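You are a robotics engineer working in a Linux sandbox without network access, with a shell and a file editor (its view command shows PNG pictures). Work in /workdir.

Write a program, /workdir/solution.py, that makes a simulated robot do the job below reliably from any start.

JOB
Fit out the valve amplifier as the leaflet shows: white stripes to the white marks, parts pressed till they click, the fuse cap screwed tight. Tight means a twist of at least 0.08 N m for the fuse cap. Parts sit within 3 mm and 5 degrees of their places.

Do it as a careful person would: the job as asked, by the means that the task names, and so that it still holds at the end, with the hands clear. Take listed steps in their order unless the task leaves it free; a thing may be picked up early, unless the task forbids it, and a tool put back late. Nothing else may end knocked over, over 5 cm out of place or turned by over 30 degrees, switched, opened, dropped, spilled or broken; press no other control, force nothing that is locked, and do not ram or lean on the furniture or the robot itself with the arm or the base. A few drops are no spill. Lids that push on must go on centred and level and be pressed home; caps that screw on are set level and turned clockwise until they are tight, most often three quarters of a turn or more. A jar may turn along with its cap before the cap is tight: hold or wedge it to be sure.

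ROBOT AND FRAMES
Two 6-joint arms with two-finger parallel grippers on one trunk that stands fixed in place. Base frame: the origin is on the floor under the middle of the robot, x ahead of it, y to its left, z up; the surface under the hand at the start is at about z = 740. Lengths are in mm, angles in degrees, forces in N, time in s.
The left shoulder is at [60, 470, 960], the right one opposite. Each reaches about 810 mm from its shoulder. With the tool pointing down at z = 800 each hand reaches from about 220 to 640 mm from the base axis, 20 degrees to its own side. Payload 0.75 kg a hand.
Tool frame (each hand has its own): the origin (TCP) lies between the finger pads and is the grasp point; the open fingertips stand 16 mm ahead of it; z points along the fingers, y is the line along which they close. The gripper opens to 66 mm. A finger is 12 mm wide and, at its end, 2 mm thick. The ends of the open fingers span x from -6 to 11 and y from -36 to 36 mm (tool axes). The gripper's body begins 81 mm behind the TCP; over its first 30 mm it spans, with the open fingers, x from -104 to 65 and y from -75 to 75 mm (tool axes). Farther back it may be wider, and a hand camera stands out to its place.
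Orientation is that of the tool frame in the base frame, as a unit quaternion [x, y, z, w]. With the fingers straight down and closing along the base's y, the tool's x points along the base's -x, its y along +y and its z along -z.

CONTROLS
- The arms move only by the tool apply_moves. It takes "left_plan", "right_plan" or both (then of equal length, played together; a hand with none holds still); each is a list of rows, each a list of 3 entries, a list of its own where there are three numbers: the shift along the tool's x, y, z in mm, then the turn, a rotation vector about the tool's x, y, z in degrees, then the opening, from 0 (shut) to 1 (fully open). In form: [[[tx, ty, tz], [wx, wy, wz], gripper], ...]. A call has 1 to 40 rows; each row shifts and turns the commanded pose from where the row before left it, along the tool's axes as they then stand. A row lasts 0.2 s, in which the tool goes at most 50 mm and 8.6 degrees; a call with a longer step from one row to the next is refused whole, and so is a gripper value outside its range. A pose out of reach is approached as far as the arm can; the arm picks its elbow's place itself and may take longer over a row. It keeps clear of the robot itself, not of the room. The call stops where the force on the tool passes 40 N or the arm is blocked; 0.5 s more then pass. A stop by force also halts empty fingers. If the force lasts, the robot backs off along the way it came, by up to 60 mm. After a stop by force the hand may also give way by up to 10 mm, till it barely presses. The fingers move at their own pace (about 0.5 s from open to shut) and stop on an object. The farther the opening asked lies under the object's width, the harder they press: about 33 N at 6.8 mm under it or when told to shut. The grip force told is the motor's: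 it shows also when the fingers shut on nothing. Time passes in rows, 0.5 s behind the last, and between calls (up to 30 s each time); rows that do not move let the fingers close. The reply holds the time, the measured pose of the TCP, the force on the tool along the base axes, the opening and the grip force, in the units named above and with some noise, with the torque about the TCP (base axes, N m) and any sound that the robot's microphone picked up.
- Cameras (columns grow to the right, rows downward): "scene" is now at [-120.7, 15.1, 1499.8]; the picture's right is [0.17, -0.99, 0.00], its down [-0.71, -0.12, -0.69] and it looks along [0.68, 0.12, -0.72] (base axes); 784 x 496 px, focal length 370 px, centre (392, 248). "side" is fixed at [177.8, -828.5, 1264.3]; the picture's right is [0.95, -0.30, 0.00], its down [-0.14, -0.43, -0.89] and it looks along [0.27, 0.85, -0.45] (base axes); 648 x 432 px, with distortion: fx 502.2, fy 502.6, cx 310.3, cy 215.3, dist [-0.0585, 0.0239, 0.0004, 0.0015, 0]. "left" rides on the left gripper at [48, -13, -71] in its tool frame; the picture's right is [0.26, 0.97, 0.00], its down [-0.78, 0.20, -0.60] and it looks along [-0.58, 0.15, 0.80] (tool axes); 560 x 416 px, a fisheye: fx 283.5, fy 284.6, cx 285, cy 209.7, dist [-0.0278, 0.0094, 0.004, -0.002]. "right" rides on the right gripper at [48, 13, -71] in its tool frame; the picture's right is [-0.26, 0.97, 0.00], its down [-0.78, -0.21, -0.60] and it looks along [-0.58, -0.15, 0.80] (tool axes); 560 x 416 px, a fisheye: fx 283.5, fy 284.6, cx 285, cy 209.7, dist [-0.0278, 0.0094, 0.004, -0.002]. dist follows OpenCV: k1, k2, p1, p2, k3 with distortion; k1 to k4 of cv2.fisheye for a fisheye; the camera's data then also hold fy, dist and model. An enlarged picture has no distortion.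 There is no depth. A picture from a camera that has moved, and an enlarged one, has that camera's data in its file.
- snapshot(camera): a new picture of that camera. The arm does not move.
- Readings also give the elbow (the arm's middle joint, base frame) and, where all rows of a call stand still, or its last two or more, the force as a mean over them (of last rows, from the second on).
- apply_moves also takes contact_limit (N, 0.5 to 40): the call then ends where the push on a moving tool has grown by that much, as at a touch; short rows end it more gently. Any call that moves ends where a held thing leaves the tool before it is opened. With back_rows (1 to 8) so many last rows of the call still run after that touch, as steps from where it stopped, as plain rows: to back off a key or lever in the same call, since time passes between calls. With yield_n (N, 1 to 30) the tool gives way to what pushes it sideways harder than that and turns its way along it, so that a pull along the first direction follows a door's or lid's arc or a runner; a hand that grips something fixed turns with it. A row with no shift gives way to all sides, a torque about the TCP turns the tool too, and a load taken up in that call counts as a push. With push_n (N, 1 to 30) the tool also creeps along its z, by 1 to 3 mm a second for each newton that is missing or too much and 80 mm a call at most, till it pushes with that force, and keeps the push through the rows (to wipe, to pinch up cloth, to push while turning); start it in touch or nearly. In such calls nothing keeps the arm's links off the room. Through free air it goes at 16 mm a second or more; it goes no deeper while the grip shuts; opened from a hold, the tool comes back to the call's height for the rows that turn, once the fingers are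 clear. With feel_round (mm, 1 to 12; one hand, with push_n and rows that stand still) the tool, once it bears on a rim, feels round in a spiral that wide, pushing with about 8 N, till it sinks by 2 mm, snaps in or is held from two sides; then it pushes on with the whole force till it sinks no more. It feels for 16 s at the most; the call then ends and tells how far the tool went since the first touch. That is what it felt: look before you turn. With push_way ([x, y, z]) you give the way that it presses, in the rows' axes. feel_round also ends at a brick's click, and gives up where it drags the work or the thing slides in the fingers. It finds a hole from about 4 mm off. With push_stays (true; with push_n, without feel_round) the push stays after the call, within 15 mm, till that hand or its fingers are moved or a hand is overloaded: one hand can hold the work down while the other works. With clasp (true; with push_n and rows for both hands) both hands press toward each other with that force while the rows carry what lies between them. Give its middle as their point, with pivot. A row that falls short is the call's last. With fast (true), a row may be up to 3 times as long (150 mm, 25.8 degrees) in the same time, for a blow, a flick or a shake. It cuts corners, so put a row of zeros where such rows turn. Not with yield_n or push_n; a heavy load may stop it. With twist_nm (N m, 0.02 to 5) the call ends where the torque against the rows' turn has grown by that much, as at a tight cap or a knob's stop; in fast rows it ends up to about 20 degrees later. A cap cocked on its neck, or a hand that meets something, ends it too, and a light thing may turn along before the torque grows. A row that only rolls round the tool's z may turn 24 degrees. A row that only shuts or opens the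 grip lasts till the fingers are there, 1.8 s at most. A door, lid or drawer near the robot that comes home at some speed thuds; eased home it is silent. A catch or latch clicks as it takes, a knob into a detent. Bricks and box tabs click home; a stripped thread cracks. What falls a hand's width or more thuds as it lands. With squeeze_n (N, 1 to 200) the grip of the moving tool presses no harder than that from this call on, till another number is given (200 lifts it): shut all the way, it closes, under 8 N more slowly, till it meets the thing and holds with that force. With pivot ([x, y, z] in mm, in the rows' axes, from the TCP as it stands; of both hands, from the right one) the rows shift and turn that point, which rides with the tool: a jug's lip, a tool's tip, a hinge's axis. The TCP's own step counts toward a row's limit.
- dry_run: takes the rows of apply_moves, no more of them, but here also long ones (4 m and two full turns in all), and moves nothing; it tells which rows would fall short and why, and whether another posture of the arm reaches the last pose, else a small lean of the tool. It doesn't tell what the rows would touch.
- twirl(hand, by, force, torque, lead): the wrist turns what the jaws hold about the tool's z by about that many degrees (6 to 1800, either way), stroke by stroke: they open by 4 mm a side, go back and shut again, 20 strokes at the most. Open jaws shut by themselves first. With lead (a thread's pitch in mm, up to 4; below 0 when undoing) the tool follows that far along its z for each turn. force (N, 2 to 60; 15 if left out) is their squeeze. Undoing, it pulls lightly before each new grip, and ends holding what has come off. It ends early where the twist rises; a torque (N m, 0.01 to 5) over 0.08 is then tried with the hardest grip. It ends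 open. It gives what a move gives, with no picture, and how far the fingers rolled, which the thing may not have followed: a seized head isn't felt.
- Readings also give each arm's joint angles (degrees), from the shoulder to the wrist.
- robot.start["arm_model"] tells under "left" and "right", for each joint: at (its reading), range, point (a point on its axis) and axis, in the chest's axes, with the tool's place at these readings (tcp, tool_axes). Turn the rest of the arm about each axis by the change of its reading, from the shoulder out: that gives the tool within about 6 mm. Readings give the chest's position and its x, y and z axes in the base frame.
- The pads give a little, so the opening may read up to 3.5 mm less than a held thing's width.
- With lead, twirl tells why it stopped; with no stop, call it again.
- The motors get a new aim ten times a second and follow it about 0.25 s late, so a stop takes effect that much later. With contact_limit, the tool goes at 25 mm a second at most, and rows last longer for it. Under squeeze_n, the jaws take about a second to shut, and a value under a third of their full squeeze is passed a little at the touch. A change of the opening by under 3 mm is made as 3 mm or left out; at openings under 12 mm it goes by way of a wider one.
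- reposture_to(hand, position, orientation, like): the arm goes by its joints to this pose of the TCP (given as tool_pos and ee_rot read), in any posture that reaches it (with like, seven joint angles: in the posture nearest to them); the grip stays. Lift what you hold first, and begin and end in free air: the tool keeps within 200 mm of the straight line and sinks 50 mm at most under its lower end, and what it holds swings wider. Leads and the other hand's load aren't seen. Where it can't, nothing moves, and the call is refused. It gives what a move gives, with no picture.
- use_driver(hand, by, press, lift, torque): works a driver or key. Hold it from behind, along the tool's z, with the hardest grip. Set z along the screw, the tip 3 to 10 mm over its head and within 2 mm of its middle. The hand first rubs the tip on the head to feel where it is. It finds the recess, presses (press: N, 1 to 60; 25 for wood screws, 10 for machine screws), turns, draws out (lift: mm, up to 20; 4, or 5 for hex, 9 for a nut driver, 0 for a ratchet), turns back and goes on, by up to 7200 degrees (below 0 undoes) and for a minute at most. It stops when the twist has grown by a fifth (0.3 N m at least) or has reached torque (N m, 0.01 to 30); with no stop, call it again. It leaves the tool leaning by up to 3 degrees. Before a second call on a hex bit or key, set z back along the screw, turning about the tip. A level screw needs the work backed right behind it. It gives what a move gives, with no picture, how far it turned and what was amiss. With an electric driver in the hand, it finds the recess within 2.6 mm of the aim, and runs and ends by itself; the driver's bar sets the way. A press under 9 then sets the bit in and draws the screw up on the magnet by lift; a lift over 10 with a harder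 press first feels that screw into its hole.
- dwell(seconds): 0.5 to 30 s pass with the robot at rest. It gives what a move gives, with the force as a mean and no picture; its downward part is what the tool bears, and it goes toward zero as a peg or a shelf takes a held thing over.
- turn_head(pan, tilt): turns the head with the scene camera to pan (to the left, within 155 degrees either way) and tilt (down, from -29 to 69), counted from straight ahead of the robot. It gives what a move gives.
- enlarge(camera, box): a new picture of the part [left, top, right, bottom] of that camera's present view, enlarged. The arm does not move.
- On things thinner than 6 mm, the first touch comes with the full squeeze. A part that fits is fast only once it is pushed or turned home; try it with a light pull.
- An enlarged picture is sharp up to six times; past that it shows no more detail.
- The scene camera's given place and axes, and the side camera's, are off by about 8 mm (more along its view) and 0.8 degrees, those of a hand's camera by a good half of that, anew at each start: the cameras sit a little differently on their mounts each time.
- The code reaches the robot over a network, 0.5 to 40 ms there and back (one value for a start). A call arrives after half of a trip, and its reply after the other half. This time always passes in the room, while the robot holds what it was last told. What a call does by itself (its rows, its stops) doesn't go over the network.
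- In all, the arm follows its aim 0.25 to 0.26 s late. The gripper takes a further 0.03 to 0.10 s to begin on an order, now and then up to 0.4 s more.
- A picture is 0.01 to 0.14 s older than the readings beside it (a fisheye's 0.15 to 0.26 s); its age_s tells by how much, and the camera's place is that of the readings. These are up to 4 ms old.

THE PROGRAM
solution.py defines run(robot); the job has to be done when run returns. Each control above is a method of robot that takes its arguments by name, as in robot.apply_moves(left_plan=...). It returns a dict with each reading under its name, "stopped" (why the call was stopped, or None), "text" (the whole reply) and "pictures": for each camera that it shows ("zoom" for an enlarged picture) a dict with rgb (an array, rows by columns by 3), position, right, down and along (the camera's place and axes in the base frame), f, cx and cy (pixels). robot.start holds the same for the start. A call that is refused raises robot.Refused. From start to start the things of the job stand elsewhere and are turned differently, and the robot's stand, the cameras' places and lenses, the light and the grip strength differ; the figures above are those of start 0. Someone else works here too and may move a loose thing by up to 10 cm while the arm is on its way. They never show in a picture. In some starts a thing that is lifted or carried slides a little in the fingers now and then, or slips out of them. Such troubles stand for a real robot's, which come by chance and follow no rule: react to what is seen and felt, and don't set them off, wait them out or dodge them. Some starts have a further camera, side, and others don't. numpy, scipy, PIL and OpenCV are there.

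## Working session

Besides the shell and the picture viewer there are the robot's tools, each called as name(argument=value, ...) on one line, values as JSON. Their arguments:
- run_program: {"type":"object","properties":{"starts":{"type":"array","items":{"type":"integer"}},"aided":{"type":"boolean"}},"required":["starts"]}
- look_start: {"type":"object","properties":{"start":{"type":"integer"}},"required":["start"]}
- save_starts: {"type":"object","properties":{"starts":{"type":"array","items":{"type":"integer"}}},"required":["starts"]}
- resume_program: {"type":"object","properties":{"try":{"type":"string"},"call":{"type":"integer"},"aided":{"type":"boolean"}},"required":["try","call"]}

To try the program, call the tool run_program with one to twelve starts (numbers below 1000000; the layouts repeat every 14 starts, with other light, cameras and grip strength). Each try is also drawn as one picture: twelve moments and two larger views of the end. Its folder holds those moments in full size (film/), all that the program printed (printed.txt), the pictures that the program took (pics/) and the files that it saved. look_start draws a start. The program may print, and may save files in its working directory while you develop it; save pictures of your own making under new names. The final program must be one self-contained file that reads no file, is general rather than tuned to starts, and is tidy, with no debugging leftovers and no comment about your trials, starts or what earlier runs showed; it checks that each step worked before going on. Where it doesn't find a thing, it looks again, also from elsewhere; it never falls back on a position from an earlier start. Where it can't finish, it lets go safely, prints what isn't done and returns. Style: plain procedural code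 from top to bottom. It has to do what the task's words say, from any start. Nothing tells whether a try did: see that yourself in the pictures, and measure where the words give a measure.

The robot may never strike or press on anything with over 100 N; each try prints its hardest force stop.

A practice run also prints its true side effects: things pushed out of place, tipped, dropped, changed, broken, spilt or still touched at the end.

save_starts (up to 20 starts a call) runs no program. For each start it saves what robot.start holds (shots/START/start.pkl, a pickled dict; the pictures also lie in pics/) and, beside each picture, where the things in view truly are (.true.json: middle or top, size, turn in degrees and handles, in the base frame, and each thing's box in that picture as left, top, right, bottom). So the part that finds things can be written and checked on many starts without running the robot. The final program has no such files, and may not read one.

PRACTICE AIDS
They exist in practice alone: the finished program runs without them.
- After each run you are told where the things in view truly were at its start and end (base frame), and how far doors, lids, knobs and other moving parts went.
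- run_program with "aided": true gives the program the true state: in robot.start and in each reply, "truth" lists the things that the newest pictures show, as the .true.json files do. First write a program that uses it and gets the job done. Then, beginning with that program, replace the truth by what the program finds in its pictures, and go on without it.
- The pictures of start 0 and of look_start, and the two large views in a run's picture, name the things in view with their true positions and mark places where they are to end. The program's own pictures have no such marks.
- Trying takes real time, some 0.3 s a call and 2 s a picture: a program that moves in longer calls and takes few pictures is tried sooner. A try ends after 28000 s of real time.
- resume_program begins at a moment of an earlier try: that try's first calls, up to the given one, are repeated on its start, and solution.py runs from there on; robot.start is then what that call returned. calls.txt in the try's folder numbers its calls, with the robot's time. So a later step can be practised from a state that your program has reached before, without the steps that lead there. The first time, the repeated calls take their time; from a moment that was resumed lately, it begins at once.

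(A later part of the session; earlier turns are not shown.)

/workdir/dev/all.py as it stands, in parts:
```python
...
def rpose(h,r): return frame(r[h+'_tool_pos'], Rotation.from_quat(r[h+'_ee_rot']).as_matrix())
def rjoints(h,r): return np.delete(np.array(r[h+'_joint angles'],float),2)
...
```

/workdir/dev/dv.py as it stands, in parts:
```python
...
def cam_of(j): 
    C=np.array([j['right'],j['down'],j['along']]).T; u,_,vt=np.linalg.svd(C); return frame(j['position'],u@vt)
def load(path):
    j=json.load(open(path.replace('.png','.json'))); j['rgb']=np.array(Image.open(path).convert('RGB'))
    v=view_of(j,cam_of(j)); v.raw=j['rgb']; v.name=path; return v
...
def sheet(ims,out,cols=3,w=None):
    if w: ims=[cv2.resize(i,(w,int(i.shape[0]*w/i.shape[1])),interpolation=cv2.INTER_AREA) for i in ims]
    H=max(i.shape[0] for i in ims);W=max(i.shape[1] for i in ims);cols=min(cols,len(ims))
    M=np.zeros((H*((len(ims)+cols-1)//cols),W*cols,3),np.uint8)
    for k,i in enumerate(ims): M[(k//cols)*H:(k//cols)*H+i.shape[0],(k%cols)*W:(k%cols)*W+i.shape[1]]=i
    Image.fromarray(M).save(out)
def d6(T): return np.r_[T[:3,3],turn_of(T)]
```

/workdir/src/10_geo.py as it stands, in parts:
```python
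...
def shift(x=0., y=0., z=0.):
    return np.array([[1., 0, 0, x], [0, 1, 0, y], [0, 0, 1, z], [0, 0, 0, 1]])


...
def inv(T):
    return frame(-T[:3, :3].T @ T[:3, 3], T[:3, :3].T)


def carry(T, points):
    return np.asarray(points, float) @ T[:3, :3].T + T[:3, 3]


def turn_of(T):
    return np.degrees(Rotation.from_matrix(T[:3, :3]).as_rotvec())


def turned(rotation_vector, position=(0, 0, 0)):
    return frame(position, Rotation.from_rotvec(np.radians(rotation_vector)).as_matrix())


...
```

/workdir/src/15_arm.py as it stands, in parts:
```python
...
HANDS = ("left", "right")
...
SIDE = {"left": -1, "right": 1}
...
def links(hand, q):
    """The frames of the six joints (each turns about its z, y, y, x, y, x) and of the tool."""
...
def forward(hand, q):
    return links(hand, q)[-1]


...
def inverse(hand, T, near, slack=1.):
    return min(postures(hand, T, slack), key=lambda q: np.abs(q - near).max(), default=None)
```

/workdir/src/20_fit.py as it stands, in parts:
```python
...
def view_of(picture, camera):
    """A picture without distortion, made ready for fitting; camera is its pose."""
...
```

```bash
cd /workdir; cat src/20_fit.py src/30_models.py; cat dev/all.py dev/dv.py dev/mv1.py dev/mont.py; cat /tmp/c1.py
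```

```text
# ---------------------------------------------------------------------------------------------
# Fitting outline models to pictures
# An outline is an array of rows: point (3), tangent (3), a vector towards the brighter side (3;
# zero where either side may be brighter) and a weight.
# ---------------------------------------------------------------------------------------------
def view_of(picture, camera):
    """A picture without distortion, made ready for fitting; camera is its pose."""
    rgb = cv2.GaussianBlur(np.asarray(picture["rgb"], np.float32), (0, 0), 0.9)
    light = np.log(rgb + 20)
    slopes = [cv2.Sobel(light, cv2.CV_32F, dx, 1 - dx, scale=1 / 8) for dx in (1, 0)]
    grain = np.percentile(np.abs(slopes[0]), 40)
    return Record(rgb=rgb, slopes=slopes, camera=camera, f=picture["f"], size=np.array(rgb.shape[1::-1]),
                  centre=np.array([picture["cx"], picture["cy"]]) - 0.5, faint=0.012 + 4 * grain,
                  maps={}, covers=[])


def project(view, points):
    q = carry(inv(view.camera), points)
    return view.f * q[..., :2] / np.maximum(q[..., 2:], 1) + view.centre


def sight(view, pixel):
    pixel = np.asarray(pixel, float)
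    flat = (pixel - view.centre) / view.f
    return unit(np.concatenate([flat, np.ones(flat.shape[:-1] + (1,))], -1)) @ view.camera[:3, :3].T


def on_level(view, pixel, z):
    ray = sight(view, pixel)
    return view.camera[:3, 3] + ray * ((z - view.camera[2, 3]) / ray[..., 2:])


def inside(view, pixels, border=3):
    return ((pixels >= border) & (pixels < view.size - border)).all(-1)


def sample(image, pixels):
    pixels = np.asarray(pixels, np.float32)
    grid = pixels.reshape(len(pixels), -1, 2)
    values = cv2.remap(image, grid, None, cv2.INTER_LINEAR, borderMode=cv2.BORDER_REPLICATE)
    return values.reshape(pixels.shape[:-1] + image.shape[2:])


def line_edge(a, b, bright=(0, 0, 0), weight=1., step=3.):
    a, b = np.asarray(a, float), np.asarray(b, float)
    count = max(1, round(norm(b - a) / step))
    rows = np.tile(np.r_[a, unit(b - a), bright, weight], (count, 1))
    rows[:, :3] += np.outer((np.arange(count) + 0.5) / count, b - a)
    return rows


def round_edge(centre, radius, outside=0, upward=0, weight=1., step=3.):
    """A level circle; outside and upward (1, 0 or -1) tell which side of it is brighter."""
    count = max(8, round(2 * np.pi * radius / step))
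    out = ring_points(1, 0, count)
    return np.column_stack([centre + radius * out, np.cross(Z, out), outside * out + upward * Z,
                            np.full(count, weight)])


def flank_edges(eye, centre, low, high, outside=0, weight=1., step=3.):
    """The two outlines of an upright cone's flank between low and high, each (radius, z)."""
    (r0, z0), (r1, z1) = low, high
    to_eye = eye - [centre[0], centre[1], z0]
    share = (r0 + to_eye[2] * (r1 - r0) / (z1 - z0)) / max(norm(to_eye[:2]), 1e-6)
    if abs(share) >= 0.98:
        return np.zeros((0, 10))
    rows = []
    for side in (-1, 1):
        a = heading(to_eye) + side * np.degrees(np.arccos(share))
        out = np.array([cos(a), sin(a), 0])
        rows.append(line_edge(np.r_[centre[:2], z0] + r0 * out, np.r_[centre[:2], z1] + r1 * out,
                              outside * out, weight, step))
    return np.vstack(rows)


def trace(view, outline, T, twists):
    """The outline's visible points in the picture, with their normals and how the twists move them."""
    eye = view.camera[:3, 3]
    rows = outline(carry(inv(T), eye))
    points = carry(T, rows[:, :3])
    pixels = project(view, points)
    seen = inside(view, pixels) & ((points - eye) @ view.camera[:3, 2] > 15)
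    seen[seen] = ~hidden(points[seen], eye, view.covers, 0.8)
    rows, points, pixels = rows[seen], points[seen], pixels[seen]
    tangent = project(view, points + 0.1 * rows[:, 3:6] @ T[:3, :3].T) - pixels
    normal = unit(tangent) @ [[0, 1], [-1, 0]]
    side = ((project(view, points + 0.1 * rows[:, 6:9] @ T[:3, :3].T) - pixels) * normal).sum(1)
    signed = np.abs(side) > 1e-3
    normal[signed & (side < 0)] *= -1
    moved = points + 0.01 * (twists[:, None, :3] + np.cross(twists[:, None, 3:], points))
    flow = (project(view, moved) - pixels) / 0.01
    squeezed = norm(tangent, axis=1) * norm(points - eye, axis=1) / (0.1 * view.f)
    return Record(pixels=pixels, normal=normal, signed=signed, flow=flow, rows=rows,
                  weight=rows[:, 9] * np.clip(squeezed, 0.1, 1))


def edge_strength(view, across, lengthwise, signed):
    """0 to 1: how clearly the colour steps across an edge, given the slopes across and along it."""
    step = np.where(signed, 1.4 * across @ np.float32([0.25, 0.55, 0.2]), norm(across, axis=-1) / 1.6)
    step = np.maximum(step - 0.6 * norm(lengthwise, axis=-1), 0)
    return step, step ** 2 / (step ** 2 + view.faint ** 2)


def edge_maps(view, cell):
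    """Edge strength in cells of so many pixels, for 12 signed and 6 unsigned directions."""
    if cell not in view.maps:
        if "fine" not in view.maps:
            gx, gy = view.slopes
            luminance = np.float32([0.25, 0.55, 0.2]) * 1.4
            view.maps["fine"] = fine = [None] * 18
            for k in range(6):
                c, s = np.float32(cos(30 * k)), np.float32(sin(30 * k))
                across, lengthwise = gx * c + gy * s, gy * c - gx * s
                spoil = 0.45 * np.sqrt(cv2.transform(lengthwise ** 2, np.ones((1, 3))))
                step = cv2.transform(across, luminance[None])
                colour = np.sqrt(cv2.transform(across ** 2, np.ones((1, 3)))) / 1.6
                for index, value in ((k, step), (k + 6, -step), (k + 12, colour)):
                    value = np.maximum(value - spoil, 0) ** 2
                    fine[index] = value / (value + np.float32(view.faint ** 2))
        maps = []
        for fine in view.maps["fine"]:
            near = cv2.dilate(cv2.blur(fine, (2, 2)), np.ones((cell + 1, cell + 1), np.uint8))
            near = cv2.blur(near, (cell + 1, cell + 1))[cell // 2::cell, cell // 2::cell]
            maps.append(np.pad(near - 0.6 * cv2.blur(near, (9, 9)), 1))
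        view.maps[cell] = np.array(maps)
    return view.maps[cell]


def rough_scores(view, traced, offsets, cell):
    """How well the traced outline lies on edges for each row of offsets (amounts of its twists)."""
    maps = edge_maps(view, cell)
    direction = np.round(atan2(traced.normal[:, 1], traced.normal[:, 0]) / 30).astype(int)
    layer = np.where(traced.signed, direction % 12, 12 + direction % 6)
    pixels = traced.pixels + np.tensordot(offsets, traced.flow, 1)
    cells = np.clip((pixels / cell + 1).astype(int), 0, np.array(maps.shape[:0:-1]) - 1)
    return maps[layer, cells[..., 1], cells[..., 0]] @ traced.weight


def rough_guesses(views, outline, T, twists, count):
    """The likeliest poses on a grid over the twists' range, as amounts of the twists."""
    traces = [trace(view, outline, T, twists) for view in views]
    flow = np.concatenate([t.flow.reshape(len(twists), -1) for t in traces], 1)
    if flow.shape[1] < 20:
        return [np.zeros(len(twists))]
    modes, spans, _ = np.linalg.svd(flow / np.sqrt(flow.shape[1] / 2), full_matrices=False)
    for cell in (3, 4, 6, 8, 12, 16, 24):
        steps = np.floor(2.6 * spans / cell + 0.3).astype(int)
        if np.prod(2. * steps + 1) < 20000:
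            break
    grid = np.array(list(itertools.product(*[np.arange(-n, n + 1) for n in steps])))
    offsets = grid * cell / np.maximum(spans, 1e-6) @ modes.T
    near = norm(offsets, axis=1) < 3.2
    grid, offsets = grid[near], offsets[near]
    total = sum(t.weight.sum() for t in traces)
    score = sum(rough_scores(v, t, offsets, cell) for v, t in zip(views, traces)) / total
    score -= 0.004 * (offsets ** 2).sum(1)
    guesses = []
    for _ in range(count):
        best = score.argmax()
        if score[best] > -9:
            guesses.append((offsets[best], cell))
        score[np.abs(grid - grid[best]).max(1) <= 1] = -10
    return guesses


def edge_candidates(view, traced, reach):
    """For each point, the offsets along its normal of the four clearest edges, and their strengths."""
    n = traced.normal[:, None, None]
    t = n @ [[0, 1], [-1, 0]]
    offsets = np.arange(-reach - 1, reach + 2.)
    pixels = traced.pixels[:, None, None] + offsets[:, None, None] * n + np.array([-1.5, 0, 1.5])[:, None] * t
    gx, gy = (sample(slope, pixels).mean(2) for slope in view.slopes)
    step, strength = edge_strength(view, gx * n[..., 0] + gy * n[..., 1], gx * t[..., 0] + gy * t[..., 1],
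                                   traced.signed[:, None])
    left, middle, right = step[:, :-2], step[:, 1:-1], step[:, 2:]
    peak = np.where((middle > left) & (middle >= right), strength[:, 1:-1], 0)
    exact = offsets[1:-1] + np.clip(0.5 * (right - left) / np.maximum(2 * middle - left - right, 1e-9), -0.5, 0.5)
    order = np.argsort(-peak * (1 - 0.3 * np.abs(exact) / reach), axis=1)[:, :4]
    return np.take_along_axis(exact, order, 1), np.take_along_axis(peak, order, 1)


def settle(views, outline, T0, twists, amounts, blur, sharp):
    """Pull the outline onto the nearest edges, ever more narrowly."""
    found = Record(pose=screw(amounts @ twists) @ T0, score=0., support=0., amounts=amounts,
                   spread=np.eye(len(twists)))
    for width in [w for w in (8, 5, 3, 2) if sharp < w <= blur] + [sharp, sharp]:
        traces = [(v, trace(v, outline, found.pose, twists)) for v in views]
        traces = [(v, t) for v, t in traces if len(t.weight)]
        if sum(len(t.weight) for _, t in traces) < 8:
            return found
        candidates = [edge_candidates(v, t, int(2.5 * width + 2)) for v, t in traces]
        offset, strength = (np.vstack([c[i] for c in candidates]) for i in (0, 1))
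        slope = np.vstack([np.einsum("kni,ni->nk", t.flow, t.normal) for _, t in traces])
        weight = np.concatenate([t.weight for _, t in traces])
        change = np.zeros(len(twists))
        for _ in range(4):
            belief = strength * np.exp(-0.5 * ((offset - (slope @ change)[:, None]) / width) ** 2)
            share = belief / (belief.sum(1, keepdims=True) + 0.15) * weight[:, None] / (3 * width ** 2)
            information = (slope.T * share.sum(1)) @ slope + np.eye(len(twists))
            change = np.linalg.solve(information, slope.T @ (share * offset).sum(1) - found.amounts)
        amounts = found.amounts + change
        support = belief.max(1) @ weight
        found = Record(pose=screw(amounts @ twists) @ T0, score=support / weight.sum(), support=support,
                       amounts=amounts, spread=np.linalg.inv(information))
    return found


def fit(views, outline, T, twists, tries=3, sharp=1.2):
    """The pose near T, within the twists' range, at which the outline best matches the pictures."""
    starts = [(np.zeros(len(twists)), 3)]
    if tries:
        starts += [g for g in rough_guesses(views, outline, T, twists, tries) if isinstance(g, tuple)]
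    results = [settle(views, outline, T, twists, amounts, max(cell, 3), sharp) for amounts, cell in starts]
    return max(results, key=lambda r: r.support * (1 - 0.006 * r.amounts @ r.amounts))


# ---------------------------------------------------------------------------------------------
# The chassis. Its frame: the middle of the red deck, x to the right and y to the back as the
# leaflet shows it, z up.
# ---------------------------------------------------------------------------------------------
TABLE, MAT, DECK = 740., 748., 785.
LARGE_PINS = np.array([(0, -6.5), (8, 0), (-8, 0), (0, 9.5)])
SMALL_PINS = 0.7 * LARGE_PINS
SOCKETS = [(-105, -18, 14, 12.7, SMALL_PINS), (105, -18, 14, 12.7, SMALL_PINS), (-40, -12, 17, 17, LARGE_PINS),
           (40, -12, 17, 17, LARGE_PINS), (-30, 60, 17, 17, LARGE_PINS)]     # x, y, radius, height, holes
CLAMPS = [(25, 62), (73, 62)]
SHAFTS = [(-75, -70), (0, -70), (75, -70)]
FUSE_HOLDER = (118, 62)
TRANSFORMER = (-105, 52)
LETTERS = [(-46.9, [-87.35, -5.6, 0.15, 4.5, 7.05, 12.45, 15.1, 58.2, 62.55, 69.75, 76.25, 83.5, 89.5],
            [(-87, -84), (-72, -70), (-66, -64), (-12, -9), (15, 19), (56, 66), (70, 79), (89, 94)],
            [(-87, -84), (-72, -70), (-66, -64), (-12, -9), (-6, -2), (15, 19), (70, 79), (83, 94)]),
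           (41.7, [106.75, 112.5, 116.85, 125.8], [(106, 111), (125, 130)], [(113, 116), (125, 130)])]
CHASSIS_SOLIDS = ([block((-140, 140), (-98, 98), (-45, 0)), block((-130, -80), (22, 82), (0, 40)),
                   block((-123, -87), (30, 74), (40, 52)), drum(9, 0, 20, FUSE_HOLDER)]
                  + [block((s * 140, s * 152), (-100, 100), (-45, 4)) for s in (-1, 1)]
                  + [drum(r, 0, h, (x, y)) for x, y, r, h, _ in SOCKETS]
                  + [drum(3.2, 0, 16, c) for c in SHAFTS] + [drum(19, 0, 12, c) for c in CLAMPS])


def deck_edges():
    rows = []
    for x, y, radius, height, holes in SOCKETS:
        rows.append(round_edge((x, y, height), radius, -1))
        rows += [round_edge((x + a, y + b, height), 1.6 + radius / 20, 1, weight=0.6) for a, b in holes[:3]]
    marks = [(x, y - 22, 1.3) for x, y, *_ in SOCKETS] + [(x, y - 22, 0.85) for x, y in SHAFTS]
    for x, y, half in marks:
        for s in (-1, 1):
            rows.append(line_edge((x + s * half, y - 3, 0), (x + s * half, y + 3, 0), -s * X, 1.5, 1.5))
            rows.append(line_edge((x - 0.4, y + s * 3.6, 0), (x + 0.4, y + s * 3.6, 0), -s * Y, 1.5, 0.4))
    for y, stems, tops, bottoms in LETTERS:
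        rows += [line_edge((x + s * 0.72, y - 1.5, 0), (x + s * 0.72, y + 2.5, 0), -s * X, 0.5, 2)
                 for x in stems for s in (-1, 1)]
        rows += [line_edge((a, y + s * 3.35, 0), (b, y + s * 3.35, 0), -s * Y, 1, 2)
                 for s, spans in ((1, tops), (-1, bottoms)) for a, b in spans]
    rows += [round_edge((x, y, 12), radius, weight=0.6) for x, y in CLAMPS for radius in (16.1, 18.9)]
    rows += [round_edge((x, y, 16), 2.2, weight=0.5) for x, y in SHAFTS]
    for s in (-1, 1):
        rows.append(line_edge((-138, s * 97.8, -0.2), (138, s * 97.8, -0.2), weight=0.5, step=5))
        rows.append(line_edge((s * 139.9, -95, 0), (s * 139.9, 95, 0), -s * X, 0.4, 5))
        rows.append(line_edge((-105 + s * 25.1, 24, 0), (-105 + s * 25.1, 80, 0), s * X, 0.7))
        rows.append(line_edge((-128, 52 + s * 30.1, 0), (-82, 52 + s * 30.1, 0), s * Y, 0.7))
    return np.vstack(rows)


DECK_EDGES = deck_edges()


def chassis_outline(eye):
    rows = [DECK_EDGES, round_edge((*FUSE_HOLDER, 20), 8.9, weight=0.6, step=2),
            round_edge((*FUSE_HOLDER, 0), 9.05, 1, step=2), flank_edges(eye, FUSE_HOLDER, (9, 1), (9, 19), 1, step=2)]
    rows += [flank_edges(eye, (x, y), (r, 3), (r, h), -1, 0.6) for x, y, r, h, _ in SOCKETS[2:]]
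    rows = np.vstack(rows)
    return rows[~hidden(rows[:, :3], eye, CHASSIS_SOLIDS[:-2])]

import glob as _g
for _f in sorted(_g.glob('/workdir/src/*.py')): exec(compile(open(_f).read(),_f,'exec'))
exec(open('/workdir/dev/dv.py').read())
def rpose(h,r): return frame(r[h+'_tool_pos'], Rotation.from_quat(r[h+'_ee_rot']).as_matrix())
def rjoints(h,r): return np.delete(np.array(r[h+'_joint angles'],float),2)
def logview(e):
    v=view_of(e[3],cam_of(e[3])); v.raw=e[3]['rgb']; return v
import json, pickle, glob, os, time, sys
from PIL import Image
np.set_printoptions(precision=2, suppress=True, linewidth=200)
def cam_of(j): 
    C=np.array([j['right'],j['down'],j['along']]).T; u,_,vt=np.linalg.svd(C); return frame(j['position'],u@vt)
def load(path):
    j=json.load(open(path.replace('.png','.json'))); j['rgb']=np.array(Image.open(path).convert('RGB'))
    v=view_of(j,cam_of(j)); v.raw=j['rgb']; v.name=path; return v
def draw(view,items,scale=1,label=None):
    im=np.ascontiguousarray(getattr(view,'raw',view.rgb.astype(np.uint8)).copy())
    if scale!=1: im=cv2.resize(im,None,fx=scale,fy=scale,interpolation=cv2.INTER_CUBIC)
    for outline,T,col in items:
        t=trace(view,outline,T,np.zeros((1,6)))
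        for p in (t.pixels+0.5)*scale-0.5: cv2.circle(im,(int(p[0]*16),int(p[1]*16)),int(14),col,-1,cv2.LINE_AA,4)
    if label: cv2.putText(im,label,(4,14),0,0.45,(255,255,0),1,cv2.LINE_AA)
    return im
def sheet(ims,out,cols=3,w=None):
    if w: ims=[cv2.resize(i,(w,int(i.shape[0]*w/i.shape[1])),interpolation=cv2.INTER_AREA) for i in ims]
    H=max(i.shape[0] for i in ims);W=max(i.shape[1] for i in ims);cols=min(cols,len(ims))
    M=np.zeros((H*((len(ims)+cols-1)//cols),W*cols,3),np.uint8)
    for k,i in enumerate(ims): M[(k//cols)*H:(k//cols)*H+i.shape[0],(k%cols)*W:(k%cols)*W+i.shape[1]]=i
    Image.fromarray(M).save(out)
def d6(T): return np.r_[T[:3,3],turn_of(T)]
import pickle,time,os
np.set_printoptions(precision=2, suppress=True, linewidth=200)
class S: log=[]
def init(robot):
    S.robot=robot; S.r=robot.start
    S.grip={h:min(1,robot.start[h+'_gripper_width']/66) for h in HANDS}
    S.cmd={h:rpose(h) for h in HANDS}
def rpose(h,r=None):
    r=r or S.r
    return frame(r[h+'_tool_pos'], Rotation.from_quat(r[h+'_ee_rot']).as_matrix())
def joints(h,r=None):
    r=r or S.r
    return np.delete(np.array(r[h+'_joint angles'],float),2)
def tool(h,p,tilt=0,roll=0,az=None,side=0):
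    if az is None: az=heading(np.array(p)-SHOULDER[h])
    return shift(*p)@rz(az)@ry(-tilt)@rx(side)@DOWN@rz(roll)
def rows_for(poses,g):
    return [[(inv(a)@b)[:3,3].tolist(),turn_of(inv(a)@b).tolist(),float(g)] for a,b in zip(poses,poses[1:])]
def clean(r): return {k:v for k,v in r.items() if k!='pictures'}
def go(h,T,g=None,step=40,turn=8,hold=0,say=True,joint=False,**kw):
    A=S.cmd[h]
    if g is not None: S.grip[h]=g
    q1=inverse(h,T,joints(h))
    if q1 is None: print('UNREACHABLE',h,T[:3,3]); return
    n=int(max(1,np.ceil(norm(T[:3,3]-A[:3,3])/step),np.ceil(norm(turn_of(inv(A)@T))/turn)))
    poses=[between(A,T,i/n) for i in range(n+1)]
    if joint:
        q0=inverse(h,A,joints(h))
        while 1:
            poses=[forward(h,q0+(q1-q0)*i/n) for i in range(n+1)]; rows=rows_for(poses,1)
            if max(norm(r[0]) for r in rows)<step and max(norm(r[1]) for r in rows)<turn: break
            n+=1
    rows=rows_for(poses+[T]*hold,S.grip[h])
    while rows:
        S.r=S.robot.apply_moves(**{h+'_plan':rows[:40]},**kw); rows=rows[40:]
    S.cmd[h]=T
    S.log.append(('go',h,T,clean(S.r)))
    if say: report(h)
    return S.r
def report(h,tag=''):
    T=S.cmd[h]; M=rpose(h)
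    print(tag,h,T[:3,3],'err',M[:3,3]-T[:3,3],'dq',joints(h)-inverse(h,T,joints(h)),'F',S.r[h+'_wrist_force'],'w',S.r[h+'_gripper_width'],'t',S.r['time'],S.r['stopped'] or '')
def snap(cam,box=None,note=None):
    r=S.robot.snapshot(camera=cam) if box is None else S.robot.enlarge(camera=cam,box=[int(b) for b in box])
    pic=r['pictures'][cam if box is None else 'zoom']
    S.log.append(('pic',cam,box,pic,clean(r),clean(S.r),note))
    return pic
def save(): pickle.dump(S.log,open('log.pkl','wb'))
import sys
from PIL import Image, ImageDraw
def mont(files,out,cols=3,w=None):
    ims=[Image.open(f).convert('RGB') for f in files]
    if w: ims=[i.resize((w,int(i.height*w/i.width))) for i in ims]
    W=max(i.width for i in ims);H=max(i.height for i in ims)
    cols=min(cols,len(ims))
    M=Image.new('RGB',(W*cols,H*((len(ims)+cols-1)//cols)))
    for k,(i,f) in enumerate(zip(ims,files)):
        ImageDraw.Draw(i).text((3,3),f.split('/')[-1],fill=(255,255,0)); M.paste(i,((k%cols)*W,(k//cols)*H))
    M.save(out)
if __name__=='__main__':
    mont(sys.argv[4:],sys.argv[1],int(sys.argv[2]),int(sys.argv[3]))
exec(open('dev/all.py').read())
truth={0:(620,65,91),12:(545,50,-89),8:(554,2,-92)}
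out={}
for s,(x,y,a) in truth.items():
    log=pickle.load(open(f'runs/007_start{s}/log.pkl','rb')); C=shift(x,y,DECK)@rz(a); ims=[]; out[s]=[]
    for e in log:
        if e[0]!='pic': continue
        v=logview(e); h=e[1]
        tw=np.vstack([freedom(v.camera,(8,8,8),(2.5,2.5,2.5))]) if h!='scene' else freedom(v.camera,(6,6,12),(.6,.6,.6))
        t=time.time(); r=fit([v],chassis_outline,C,tw,tries=6); 
        r2=fit([v],chassis_outline,r.pose,tw*2,tries=0)
        true=C@inv(r2.pose)@v.camera
        print(s,h,'%.2f %.0f'%(r2.score,r2.support),true[:3,3]-v.camera[:3,3],turn_of(true@inv(v.camera)),rjoints(h,e[5]) if h!='scene' else '','%.1f'%(time.time()-t))
        ims.append(draw(v,[(chassis_outline,r2.pose,(0,255,0))],label='%.2f'%r2.score))
        out[s].append((h,r2.score,r2.support,true,v.camera,e[5],e[4]))
    sheet(ims[1:],f'view/c{s}.png',7,250)
pickle.dump(out,open('/tmp/c1.pkl','wb'))
```

View /workdir/start0/pics/000_scene.png

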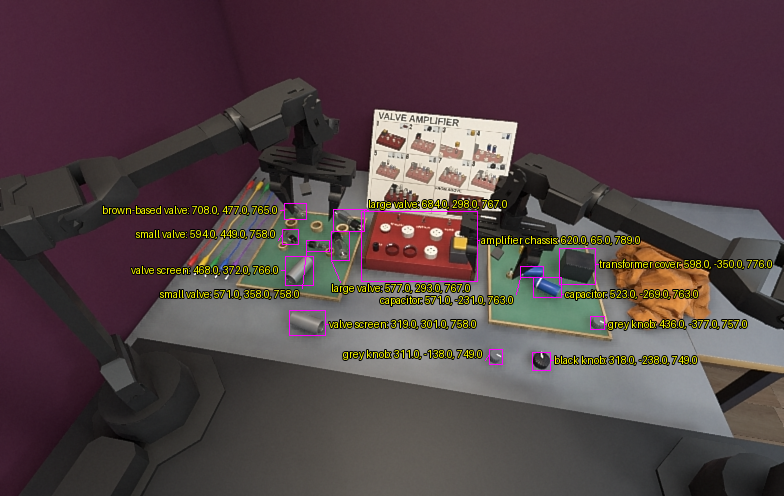

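```bash
cd /workdir; ls shots/0 shots/0/pics; cat shots/0/pics/000_scene.true.json | head -c 5000; cat dev/e5.py; ls view
```

```text
shots/0:
pics
start.pkl

shots/0/pics:
000_left.json
000_left.png
000_left.true.json
000_right.json
000_right.png
000_right.true.json
000_scene.json
000_scene.png
000_scene.true.json
000_side.json
000_side.png
000_side.true.json
{"time_s": 0.0, "things": [{"name": "amplifier chassis", "centre": [620.0, 65.0, 789.0], "size": [304.0, 200.0, 98.0], "yaw": 91.0, "tilt": 0, "foot_top_z": [740.0, 838.0], "box": [361, 211, 477, 281]}, {"name": "fuse", "centre": [555.0, -180.0, 764.0], "size": [6.0, 6.0, 32.0], "yaw": -90.0, "tilt": 0, "foot_top_z": [748.0, 780.0]}, {"name": "transformer cover", "centre": [598.0, -350.0, 776.0], "size": [58.0, 70.0, 56.0], "yaw": 171.0, "tilt": 0, "foot_top_z": [748.0, 804.0], "box": [559, 248, 595, 284]}, {"name": "large valve", "centre": [577.0, 293.0, 767.0], "size": [42.0, 42.0, 114.0], "yaw": 38.0, "tilt": 84, "foot_top_z": [740.0, 794.0], "box": [331, 231, 349, 260]}, {"name": "large valve", "centre": [684.0, 298.0, 767.0], "size": [42.0, 42.0, 114.0], "yaw": -158.0, "tilt": 84, "foot_top_z": [739.0, 795.0], "box": [333, 209, 364, 231]}, {"name": "brown-based valve", "centre": [708.0, 477.0, 765.0], "size": [30.0, 30.0, 93.0], "yaw": 171.0, "tilt": 97, "foot_top_z": [742.0, 789.0], "box": [284, 203, 306, 219]}, {"name": "small valve", "centre": [571.0, 358.0, 758.0], "size": [21.0, 21.0, 66.0], "yaw": -146.0, "tilt": 91, "foot_top_z": [748.0, 769.0], "box": [306, 240, 329, 251]}, {"name": "small valve", "centre": [594.0, 449.0, 758.0], "size": [21.0, 21.0, 66.0], "yaw": -35.0, "tilt": 91, "foot_top_z": [745.0, 772.0], "box": [282, 229, 298, 244]}, {"name": "valve screen", "centre": [468.0, 372.0, 766.0], "size":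 [36.0, 36.0, 76.0], "yaw": -107.0, "tilt": 90, "foot_top_z": [747.0, 785.0], "box": [285, 256, 313, 285]}, {"name": "valve screen", "centre": [319.0, 301.0, 758.0], "size": [36.0, 36.0, 76.0], "yaw": -102.0, "tilt": 90, "foot_top_z": [740.0, 776.0], "box": [289, 310, 325, 335]}, {"name": "capacitor", "centre": [523.0, -269.0, 763.0], "size": [30.0, 30.0, 60.0], "yaw": -98.0, "tilt": 90, "foot_top_z": [748.0, 778.0], "box": [533, 277, 561, 297]}, {"name": "capacitor", "centre": [571.0, -231.0, 763.0], "size": [30.0, 30.0, 60.0], "yaw": -79.0, "tilt": 90, "foot_top_z": [748.0, 778.0], "box": [520, 266, 543, 277]}, {"name": "grey knob", "centre": [311.0, -138.0, 749.0], "size": [25.0, 25.0, 18.0], "yaw": -17.0, "tilt": 0, "foot_top_z": [740.0, 758.0], "box": [489, 349, 502, 364]}, {"name": "black knob", "centre": [318.0, -238.0, 749.0], "size": [34.0, 34.0, 18.0], "yaw": 93.0, "tilt": 0, "foot_top_z": [740.0, 758.0], "box": [532, 352, 550, 370]}, {"name": "grey knob", "centre": [436.0, -377.0, 757.0], "size": [25.0, 25.0, 18.0], "yaw": -26.0, "tilt": 0, "foot_top_z": [748.0, 766.0], "box": [590, 316, 604, 329]}, {"name": "fuse cap", "centre": [654.0, -225.0, 760.0], "size": [26.0, 26.0, 25.0], "yaw": -150.0, "tilt": 0, "foot_top_z": [748.0, 773.0]}]}def run(robot):
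    init(robot)
    rng=np.random.default_rng(1)
    t0=time.time()
    for h in HANDS: go(h,tool(h,[300,-SIDE[h]*420,1050]),say=False)
    robot.turn_head(pan=3,tilt=48); snap('scene',[290,170,494,300])
    for h in HANDS:
        n=0
        while n<14:
            target=np.array([rng.uniform(500,600),50-SIDE[h]*rng.uniform(0,80),785])
            T=tool(h,target,rng.uniform(0,60),rng.uniform(-160,160),None,rng.uniform(-30,30))
            T=T@shift(10,0,-rng.uniform(120,220))
            qs=[q for q in postures(h,T,8) if abs(q[3])<100 and q[4]>15]
            if not qs or T[2,3]<890 or T[0,3]>600: continue
            go(h,T,joint=True,hold=3,say=False); snap(h,[100,10,460,370]); n+=1
        go(h,tool(h,[300,-SIDE[h]*420,1050]),joint=True,say=False)
    print('real',time.time()-t0, S.r['time'])
    save()
a.png
all0.png
all1.png
b.png
c.png
c0.png
c12.png
c8.png
```

```bash
cd /workdir; cat > /tmp/c2.py <<'E'
exec(open('dev/all.py').read())
from scipy.optimize import least_squares
D=pickle.load(open('/tmp/c1.pkl','rb'))
AX=[2,1,1,0,1,0]
def grav(h,q):
    L=links(h,q)
    # crude masses at link middles
    pts=[(1,(L[1]@shift(0,0,200))[:3,3],0.8),(2,(L[2]@shift(100))[:3,3],0.32),(3,(L[2]@shift(250))[:3,3],0.41),(4,(L[4]@shift(45))[:3,3],0.115),(5,(L[5]@shift(110,0,10))[:3,3],0.5)]
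    t=np.zeros(6)
    for j in range(6):
        ax=L[j][:3,AX[j]]*(SIDE[h] if j in(0,3,5) else 1)
        for k,p,m in pts:
            if k>=j: t[j]+=ax@np.cross((p-L[j][:3,3])/1000,[0,0,-9.81*m])
    return t
for s in D:
    rows=[d for d in D[s] if d[0]!='scene' and d[1]>0.5]
    data=[]
    for h,sc,su,true,rep,prev,r in rows:
        q=rjoints(h,r) if h+'_joint angles' in r else rjoints(h,prev)
        rr=r if h+'_tool_pos' in r else prev
        M=inv(rpose(h,rr))@rep
        q=inverse(h,rpose(h,rr),q,0)
        data.append((h,q,M,true,grav(h,q)))
    print(s,d6(data[0][2]),d6(data[3][2]))
    for name,useflex,usesign in (('off',0,0),('flex',1,0),('flex+sign',1,1)):
        def res(p,show=False):
            C=turned([0,0,p[2]],[p[0],p[1],0]); C=shift(550,50,785)@C@shift(-550,-50,-785)
            out=[]
            for h,q,M,true,g in data:
                o=3+HANDS.index(h)*24
                dq=p[o:o+6]+useflex*p[o+12:o+18]*g+usesign*p[o+18:o+24]*np.tanh(g/0.03)
                T=forward(h,q+dq)@M@turned(p[o+9:o+12],p[o+6:o+9])
                E=inv(T)@C@true
                tgt=carry(inv(C@true),[550,50,785]); tgt=np.array([0,0,np.clip(tgt[2],150,300)])
                e=np.r_[carry(E,tgt)-tgt,turn_of(E)*2]
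                out.append(e)
            out=np.array(out)
            if show: return out
            pri=np.r_[1,1,.6,np.tile(np.r_[[2]*6,[5]*3,[1]*3,[1]*6,[.5]*6],2)]
            return np.r_[out.ravel(),0.5*p/pri]
        r=least_squares(res,np.zeros(51),loss='soft_l1'); o=res(r.x,True)
        print(name,'rms',np.sqrt((o**2).mean(0))/[1,1,1,2,2,2],'max',np.abs(o).max(0)/[1,1,1,2,2,2],'C',r.x[:3])
        for i in (0,1): x=r.x[3+24*i:27+24*i]; print('   ',x[:6],'mount',x[6:12],'flex',x[12:18]*useflex,'sign',x[18:]*usesign)
E
python /tmp/c2.py
```

```text
0 [ 47.73 -13.08 -71.33 -31.19 -23.93  72.49] [ 47.92 -13.03 -71.53 -31.23 -23.85  72.46]
off rms [0.51 0.48 0.49 0.13 0.15 0.16] max [1.81 1.58 1.43 0.35 0.27 0.31] C [-2.2   9.83  1.35]
    [ 0.15  0.65 -0.34 -3.72  2.87  0.69] mount [ 2.46  2.4  -6.09  0.19  0.52  0.12] flex [-0.  0.  0. -0. -0.  0.] sign [-0. -0. -0.  0.  0.  0.]
    [ 0.3   0.34 -0.17  1.92 -1.67  1.87] mount [ 2.02 -1.05  3.22 -0.18 -0.38  0.14] flex [0. 0. 0. 0. 0. 0.] sign [0. 0. 0. 0. 0. 0.]
flex rms [0.37 0.31 0.36 0.12 0.14 0.14] max [1.02 0.73 0.92 0.29 0.33 0.37] C [-1.64  9.91  1.35]
    [ 0.13  1.21 -0.74 -3.71  2.88  0.69] mount [ 2.48  2.06 -5.79  0.17  0.52  0.13] flex [-0.   -0.08  0.1   0.43  0.16  0.35] sign [-0.  0.  0. -0.  0.  0.]
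    [ 0.28  0.87 -0.57  1.88 -1.55  1.88] mount [ 2.03 -1.07  3.15 -0.22 -0.4   0.13] flex [-0.   -0.06  0.09  0.07 -0.6   0.26] sign [0. 0. 0. 0. 0. 0.]
flex+sign rms [0.36 0.28 0.36 0.12 0.14 0.13] max [0.94 0.66 0.92 0.26 0.3  0.37] C [-1.77  9.98  1.34]
    [ 0.13  1.09 -0.7  -3.72  2.87  0.71] mount [ 2.44  2.03 -5.77  0.17  0.52  0.13] flex [-0.   -0.08  0.11  0.7   0.01  0.08] sign [-0.    0.07 -0.04 -0.05  0.03  0.11]
    [ 0.3   0.8  -0.68  1.88 -1.51  1.91] mount [ 2.04 -1.05  3.16 -0.23 -0.41  0.13] flex [-0.   -0.06  0.14  0.19 -0.5   0.02] sign [ 0.    0.05 -0.04 -0.03 -0.09  0.13]
12 [ 49.21 -11.86 -70.84 -31.11 -24.06  72.4 ] [ 48.19 -12.26 -70.65 -31.1  -23.93  72.33]
off rms [0.31 0.2  0.31 0.14 0.08 0.08] max [0.87 0.51 0.82 0.34 0.19 0.16] C [2.59 4.41 0.23]
    [-0.37  0.41 -0.29 -0.82  0.85  0.47] mount [ 2.58  5.95  0.17 -0.21  0.42  0.06] flex [-0. -0. -0. -0.  0.  0.] sign [-0. -0.  0.  0.  0. -0.]
    [ 0.12  0.12 -0.09  1.02 -1.96 -1.7 ] mount [ 2.31 10.59  9.17  0.34  0.15 -0.55] flex [0. 0. 0. 0. 0. 0.] sign [0. 0. 0. 0. 0. 0.]
flex rms [0.21 0.21 0.3  0.13 0.07 0.05] max [0.39 0.47 0.95 0.26 0.19 0.13] C [2.52 3.57 0.24]
    [-0.31  0.61 -0.17 -0.79  0.87  0.52] mount [ 2.62  5.73  0.59 -0.2   0.43  0.06] flex [-0.   -0.03 -0.06  0.27  0.04 -0.  ] sign [-0.  0. -0.  0.  0.  0.]
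    [ 0.07 -0.19 -0.38  1.03 -2.   -1.75] mount [ 2.21 10.37  9.63  0.33  0.17 -0.54] flex [ 0.    0.01  0.18  0.42 -0.14 -0.05] sign [0. 0. 0. 0. 0. 0.]
flex+sign rms [0.2  0.2  0.3  0.13 0.07 0.05] max [0.38 0.46 0.98 0.26 0.19 0.14] C [2.6  3.49 0.23]
    [-0.31  0.57 -0.2  -0.78  0.87  0.51] mount [ 2.63  5.72  0.62 -0.19  0.43  0.07] flex [-0.   -0.03 -0.04  0.28  0.27  0.01] sign [ 0.    0.04 -0.01 -0.   -0.06 -0.02]
    [ 0.06 -0.19 -0.34  1.02 -2.01 -1.75] mount [ 2.21 10.36  9.65  0.33  0.17 -0.55] flex [-0.    0.01  0.18  0.36 -0.13 -0.  ] sign [ 0.   -0.01 -0.02  0.02 -0.   -0.02]
8 [ 48.7  -11.93 -71.43 -31.07 -23.88  72.42] [ 47.95 -11.82 -70.85 -31.17 -23.98  72.42]
off rms [0.29 0.2  0.4  0.08 0.1  0.1 ] max [0.85 0.62 1.41 0.21 0.23 0.25] C [ 1.61 -2.59 -0.51]
    [ 1.24  0.52 -0.15 -2.62 -1.21  0.21] mount [ 1.99 -1.38 10.09 -0.26  0.03 -0.15] flex [ 0.  0. -0.  0. -0. -0.] sign [ 0. -0. -0.  0.  0.  0.]
    [-2.13  0.01  0.05  4.16  1.53  2.53] mount [ 2.07  0.2  -9.16 -0.25 -0.35  0.34] flex [0. 0. 0. 0. 0. 0.] sign [0. 0. 0. 0. 0. 0.]
flex rms [0.28 0.17 0.41 0.08 0.1  0.08] max [0.84 0.57 1.54 0.18 0.21 0.3 ] C [ 1.77 -2.2  -0.49]
    [ 1.2   0.4   0.07 -2.59 -1.21  0.19] mount [ 1.97 -1.52 10.32 -0.28  0.04 -0.15] flex [-0.    0.01 -0.06  0.29  0.22 -0.13] sign [ 0.  0.  0. -0. -0.  0.]
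    [-2.12  0.22  0.05  4.16  1.53  2.53] mount [ 2.09  0.08 -9.07 -0.28 -0.35  0.33] flex [ 0.   -0.02 -0.04  0.08  0.22  0.01] sign [0. 0. 0. 0. 0. 0.]
flex+sign rms [0.28 0.17 0.4  0.08 0.1  0.08] max [0.78 0.57 1.56 0.17 0.22 0.27] C [ 1.77 -2.24 -0.5 ]
    [ 1.2   0.39  0.05 -2.59 -1.21  0.18] mount [ 1.98 -1.5  10.29 -0.28  0.04 -0.15] flex [-0.    0.01 -0.06  0.23  0.26 -0.02] sign [ 0.    0.02  0.    0.01 -0.01 -0.05]
    [-2.11  0.19 -0.    4.15  1.57  2.54] mount [ 2.1   0.09 -9.02 -0.28 -0.36  0.33] flex [ 0.   -0.02 -0.01  0.07  0.31  0.  ] sign [-0.    0.01 -0.    0.01 -0.08  0.01]
```

```bash
cd /workdir; ls runs/005_start6/pics | head -60; python dev/mont.py view/a.png 2 560 runs/005_start6/pics/006_zoom.png runs/005_start6/pics/009_zoom.png runs/005_start6/pics/011_zoom.png runs/005_start6/pics/013_zoom.png; cat runs/005_start6/pics/006_zoom.json; cat dev/e3.py
```

```text
000_left.json
000_left.png
000_right.json
000_right.png
000_scene.json
000_scene.png
000_side.json
000_side.png
003_scene.json
003_scene.png
006_zoom.json
006_zoom.png
009_zoom.json
009_zoom.png
011_zoom.json
011_zoom.png
013_zoom.json
013_zoom.png
017_zoom.json
017_zoom.png
019_zoom.json
019_zoom.png
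022_zoom.json
022_zoom.png
026_zoom.json
026_zoom.png
030_zoom.json
030_zoom.png
032_zoom.json
032_zoom.png
{"position": [251.5, -186.1, 949.2], "right": [0.2582, 0.966, -0.0061], "down": [0.7807, -0.2049, 0.5904], "along": [0.569, -0.1572, -0.8071], "f": 298.8, "cx": 291.2, "cy": 256.8, "age_s": 0.196}def sbox(P,half):
    c=S.scene; q=np.array([c['right'],c['down'],c['along']])@(P-c['position'])
    u=c['f']*q[:2]/q[2]+[c['cx'],c['cy']]; w=half*c['f']/q[2]
    return [u[0]-w*1.58,u[1]-w,u[0]+w*1.58,u[1]+w]
def run(robot):
    init(robot)
    go('left',[330,420,1050],DOWN)
    h='right'
    robot.turn_head(pan=-15,tilt=40); S.scene=snap('scene')
    go(h,[300,-200,880],DOWN)
    for g in (1,.6,.3,0):
        go(h,[300,-200,880],DOWN,g=g,hold=5); snap(h,[100,40,460,400])
    go(h,[300,-200,1000],DOWN,g=1)
    p=np.array([330,-100,1000.])
    v=unit(p+[0,0,80]-S.scene['position'])
    z=unit(np.array([0,0,-1])-v*(-v[2])); 
    for roll in (0,90,-90,150):
        R=np.array([-v,np.cross(z,-v),z]).T@rz(roll)
        go(h,p,R,hold=2); snap('scene',sbox(p-z*90,130))
        if roll==-90: go(h,p,np.array([-v,np.cross(z,-v),z]).T)
    go(h,p,DOWN)
    go(h,p,DOWN@rz(-90),g=0.3,hold=3); snap('scene',sbox(p+[0,0,90],130))
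    go(h,p,DOWN,g=0.3,hold=3); snap('scene',sbox(p+[0,0,90],130))
    save()
```

View /workdir/view/a.png

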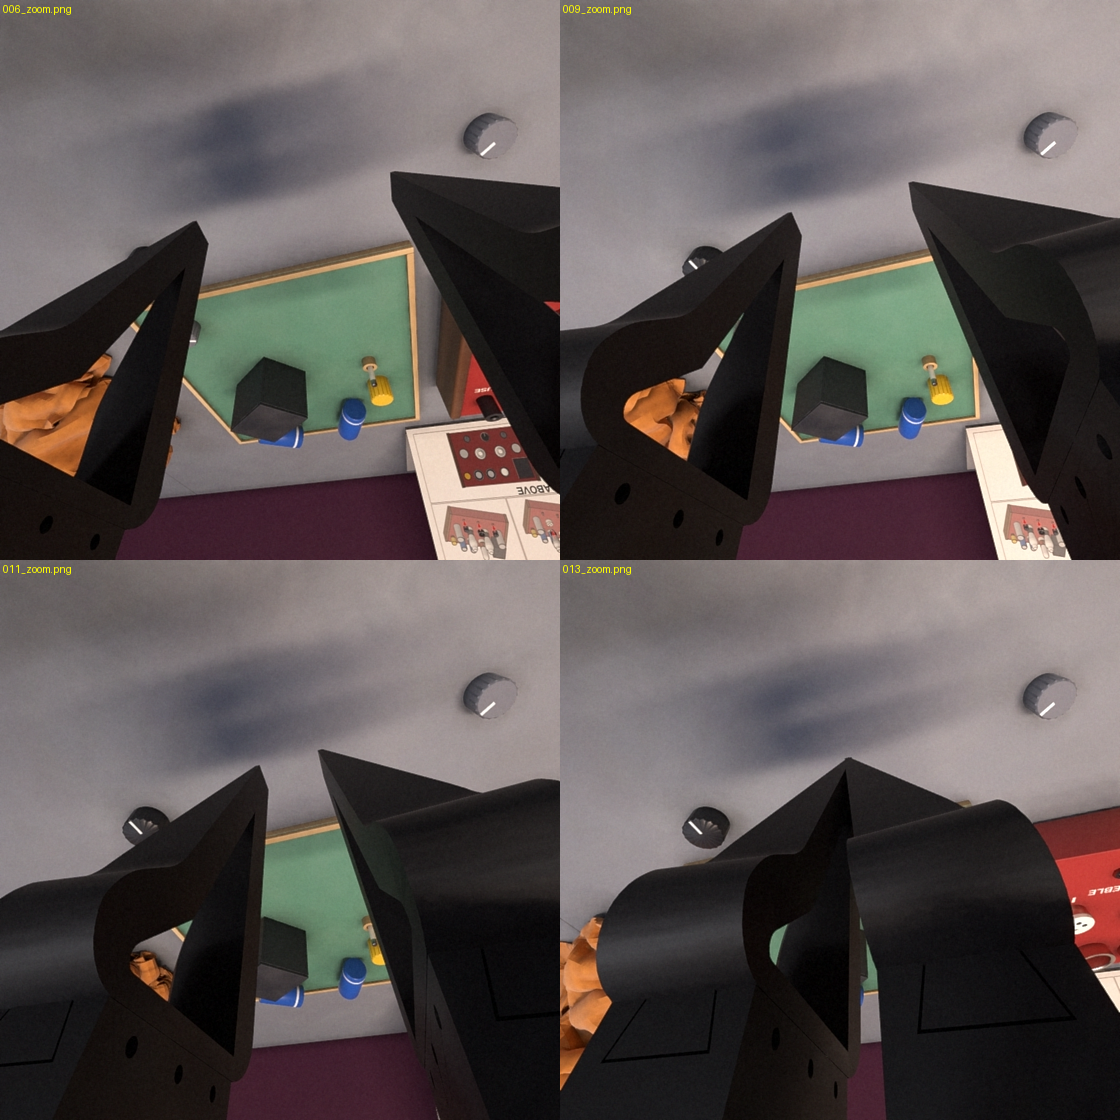

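```bash
cd /workdir; cat >> dev/dv.py <<'E'
def unfish(path,f=298.8,c=(291.2,256.8),size=(560,560)):
    j=json.load(open(path.replace('.png','.json'))); rgb=np.array(Image.open(path).convert('RGB'))
    K=np.array([[j['f'],0,j['cx']-.5],[0,j['fy'],j['cy']-.5],[0,0,1]]); P=np.array([[f,0,c[0]-.5],[0,f,c[1]-.5],[0,0,1]])
    m=cv2.fisheye.initUndistortRectifyMap(K,np.array(j['dist'][:4]),np.eye(3),P,size,cv2.CV_32FC1)
    j.update(rgb=cv2.remap(rgb,*m,cv2.INTER_CUBIC,borderMode=cv2.BORDER_REPLICATE),f=f,cx=c[0],cy=c[1]); v=view_of(j,cam_of(j)); v.raw=j['rgb']; return v
E
cat > /tmp/f1.py <<'E'
exec(open('dev/all.py').read())
for s in range(14):
    st=pickle.load(open(f'shots/{s}/start.pkl','rb'))
    print(s,[d6(inv(rpose(h,st))@cam_of(st['pictures'][h])) for h in HANDS])
ims=[unfish(f'shots/{s}/pics/000_{h}.png').raw[120:400,100:480] for s in (0,8,12) for h in HANDS]
sheet(ims,'view/a.png',2)
log=pickle.load(open('runs/005_start6/log.pkl','rb'))
for e in log:
    if e[0]=='pic': print(e[1],e[5]['right_gripper_width'],e[4].keys())
E
python /tmp/f1.py
```

```text
0 [array([ 48.79, -12.42, -71.32, -31.23, -24.  ,  72.41]), array([ 48.31,  12.6 , -70.6 , -25.8 , -33.4 , 100.79])]
1 [array([ 47.51, -12.22, -71.43, -31.13, -23.92,  72.28]), array([ 47.68,  13.05, -70.64, -25.51, -33.3 , 100.77])]
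2 [array([ 47.35, -12.24, -71.37, -31.23, -23.97,  72.43]), array([ 47.95,  13.1 , -70.71, -25.81, -33.33, 100.83])]
3 [array([ 47.38, -12.32, -71.32, -31.15, -23.79,  72.38]), array([ 48.63,  12.9 , -70.3 , -25.66, -33.26, 100.85])]
4 [array([ 47.52, -12.57, -71.45, -31.21, -23.94,  72.48]), array([ 48.01,  12.94, -70.88, -25.59, -33.3 , 100.94])]
5 [array([ 47.32, -13.02, -71.33, -31.08, -23.87,  72.5 ]), array([ 48.01,  12.9 , -70.6 , -25.55, -33.32, 100.85])]
6 [array([ 47.63, -12.42, -71.33, -31.12, -23.95,  72.49]), array([ 48.29,  13.06, -70.73, -25.57, -33.32, 100.89])]
7 [array([ 47.56, -13.37, -71.66, -31.22, -23.89,  72.43]), array([ 47.97,  12.74, -70.39, -25.66, -33.35, 100.8 ])]
8 [array([ 47.39, -12.69, -71.41, -31.08, -24.03,  72.4 ]), array([ 47.51,  12.9 , -70.71, -25.59, -33.36, 100.7 ])]
9 [array([ 48.88, -12.97, -71.3 , -31.19, -24.01,  72.38]), array([ 48.22,  12.3 , -70.69, -25.64, -33.43, 100.71])]
10 [array([ 49.07, -12.27, -70.99, -31.11, -23.98,  72.5 ]), array([ 48.31,  12.8 , -70.6 , -25.56, -33.35, 100.84])]
11 [array([ 48.55, -12.42, -71.32, -31.03, -23.93,  72.41]), array([ 48.06,  12.59, -70.8 , -25.53, -33.38, 100.83])]
12 [array([ 48.74, -13.63, -70.92, -31.11, -23.9 ,  72.42]), array([ 51.78,  13.86, -67.39, -25.66, -33.24, 100.75])]
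13 [array([ 48.37, -12.03, -71.41, -31.12, -23.91,  72.5 ]), array([ 48.33,  13.1 , -70.61, -25.72, -33.36, 100.88])]
scene 66.0 dict_keys(['stopped', 'text', 'taken'])
right 66.0 dict_keys(['stopped', 'text', '1.05 times; it has an f, cx and cy of its own'])
right 40.0 dict_keys(['stopped', 'text', '1.05 times; it has an f, cx and cy of its own'])
right 20.1 dict_keys(['stopped', 'text', '1.05 times; it has an f, cx and cy of its own'])
right 0.0 dict_keys(['stopped', 'text', '1.05 times; it has an f, cx and cy of its own'])
scene 66.0 dict_keys(['stopped', 'text', '3.88 times; it has an f, cx and cy of its own'])
scene 66.0 dict_keys(['stopped', 'text', '3.88 times; it has an f, cx and cy of its own'])
scene 66.0 dict_keys(['stopped', 'text', '3.88 times; it has an f, cx and cy of its own'])
scene 66.0 dict_keys(['stopped', 'text', '3.88 times; it has an f, cx and cy of its own'])
scene 20.1 dict_keys(['stopped', 'text', '3.52 times; it has an f, cx and cy of its own'])
scene 20.1 dict_keys(['stopped', 'text', '3.52 times; it has an f, cx and cy of its own'])
```

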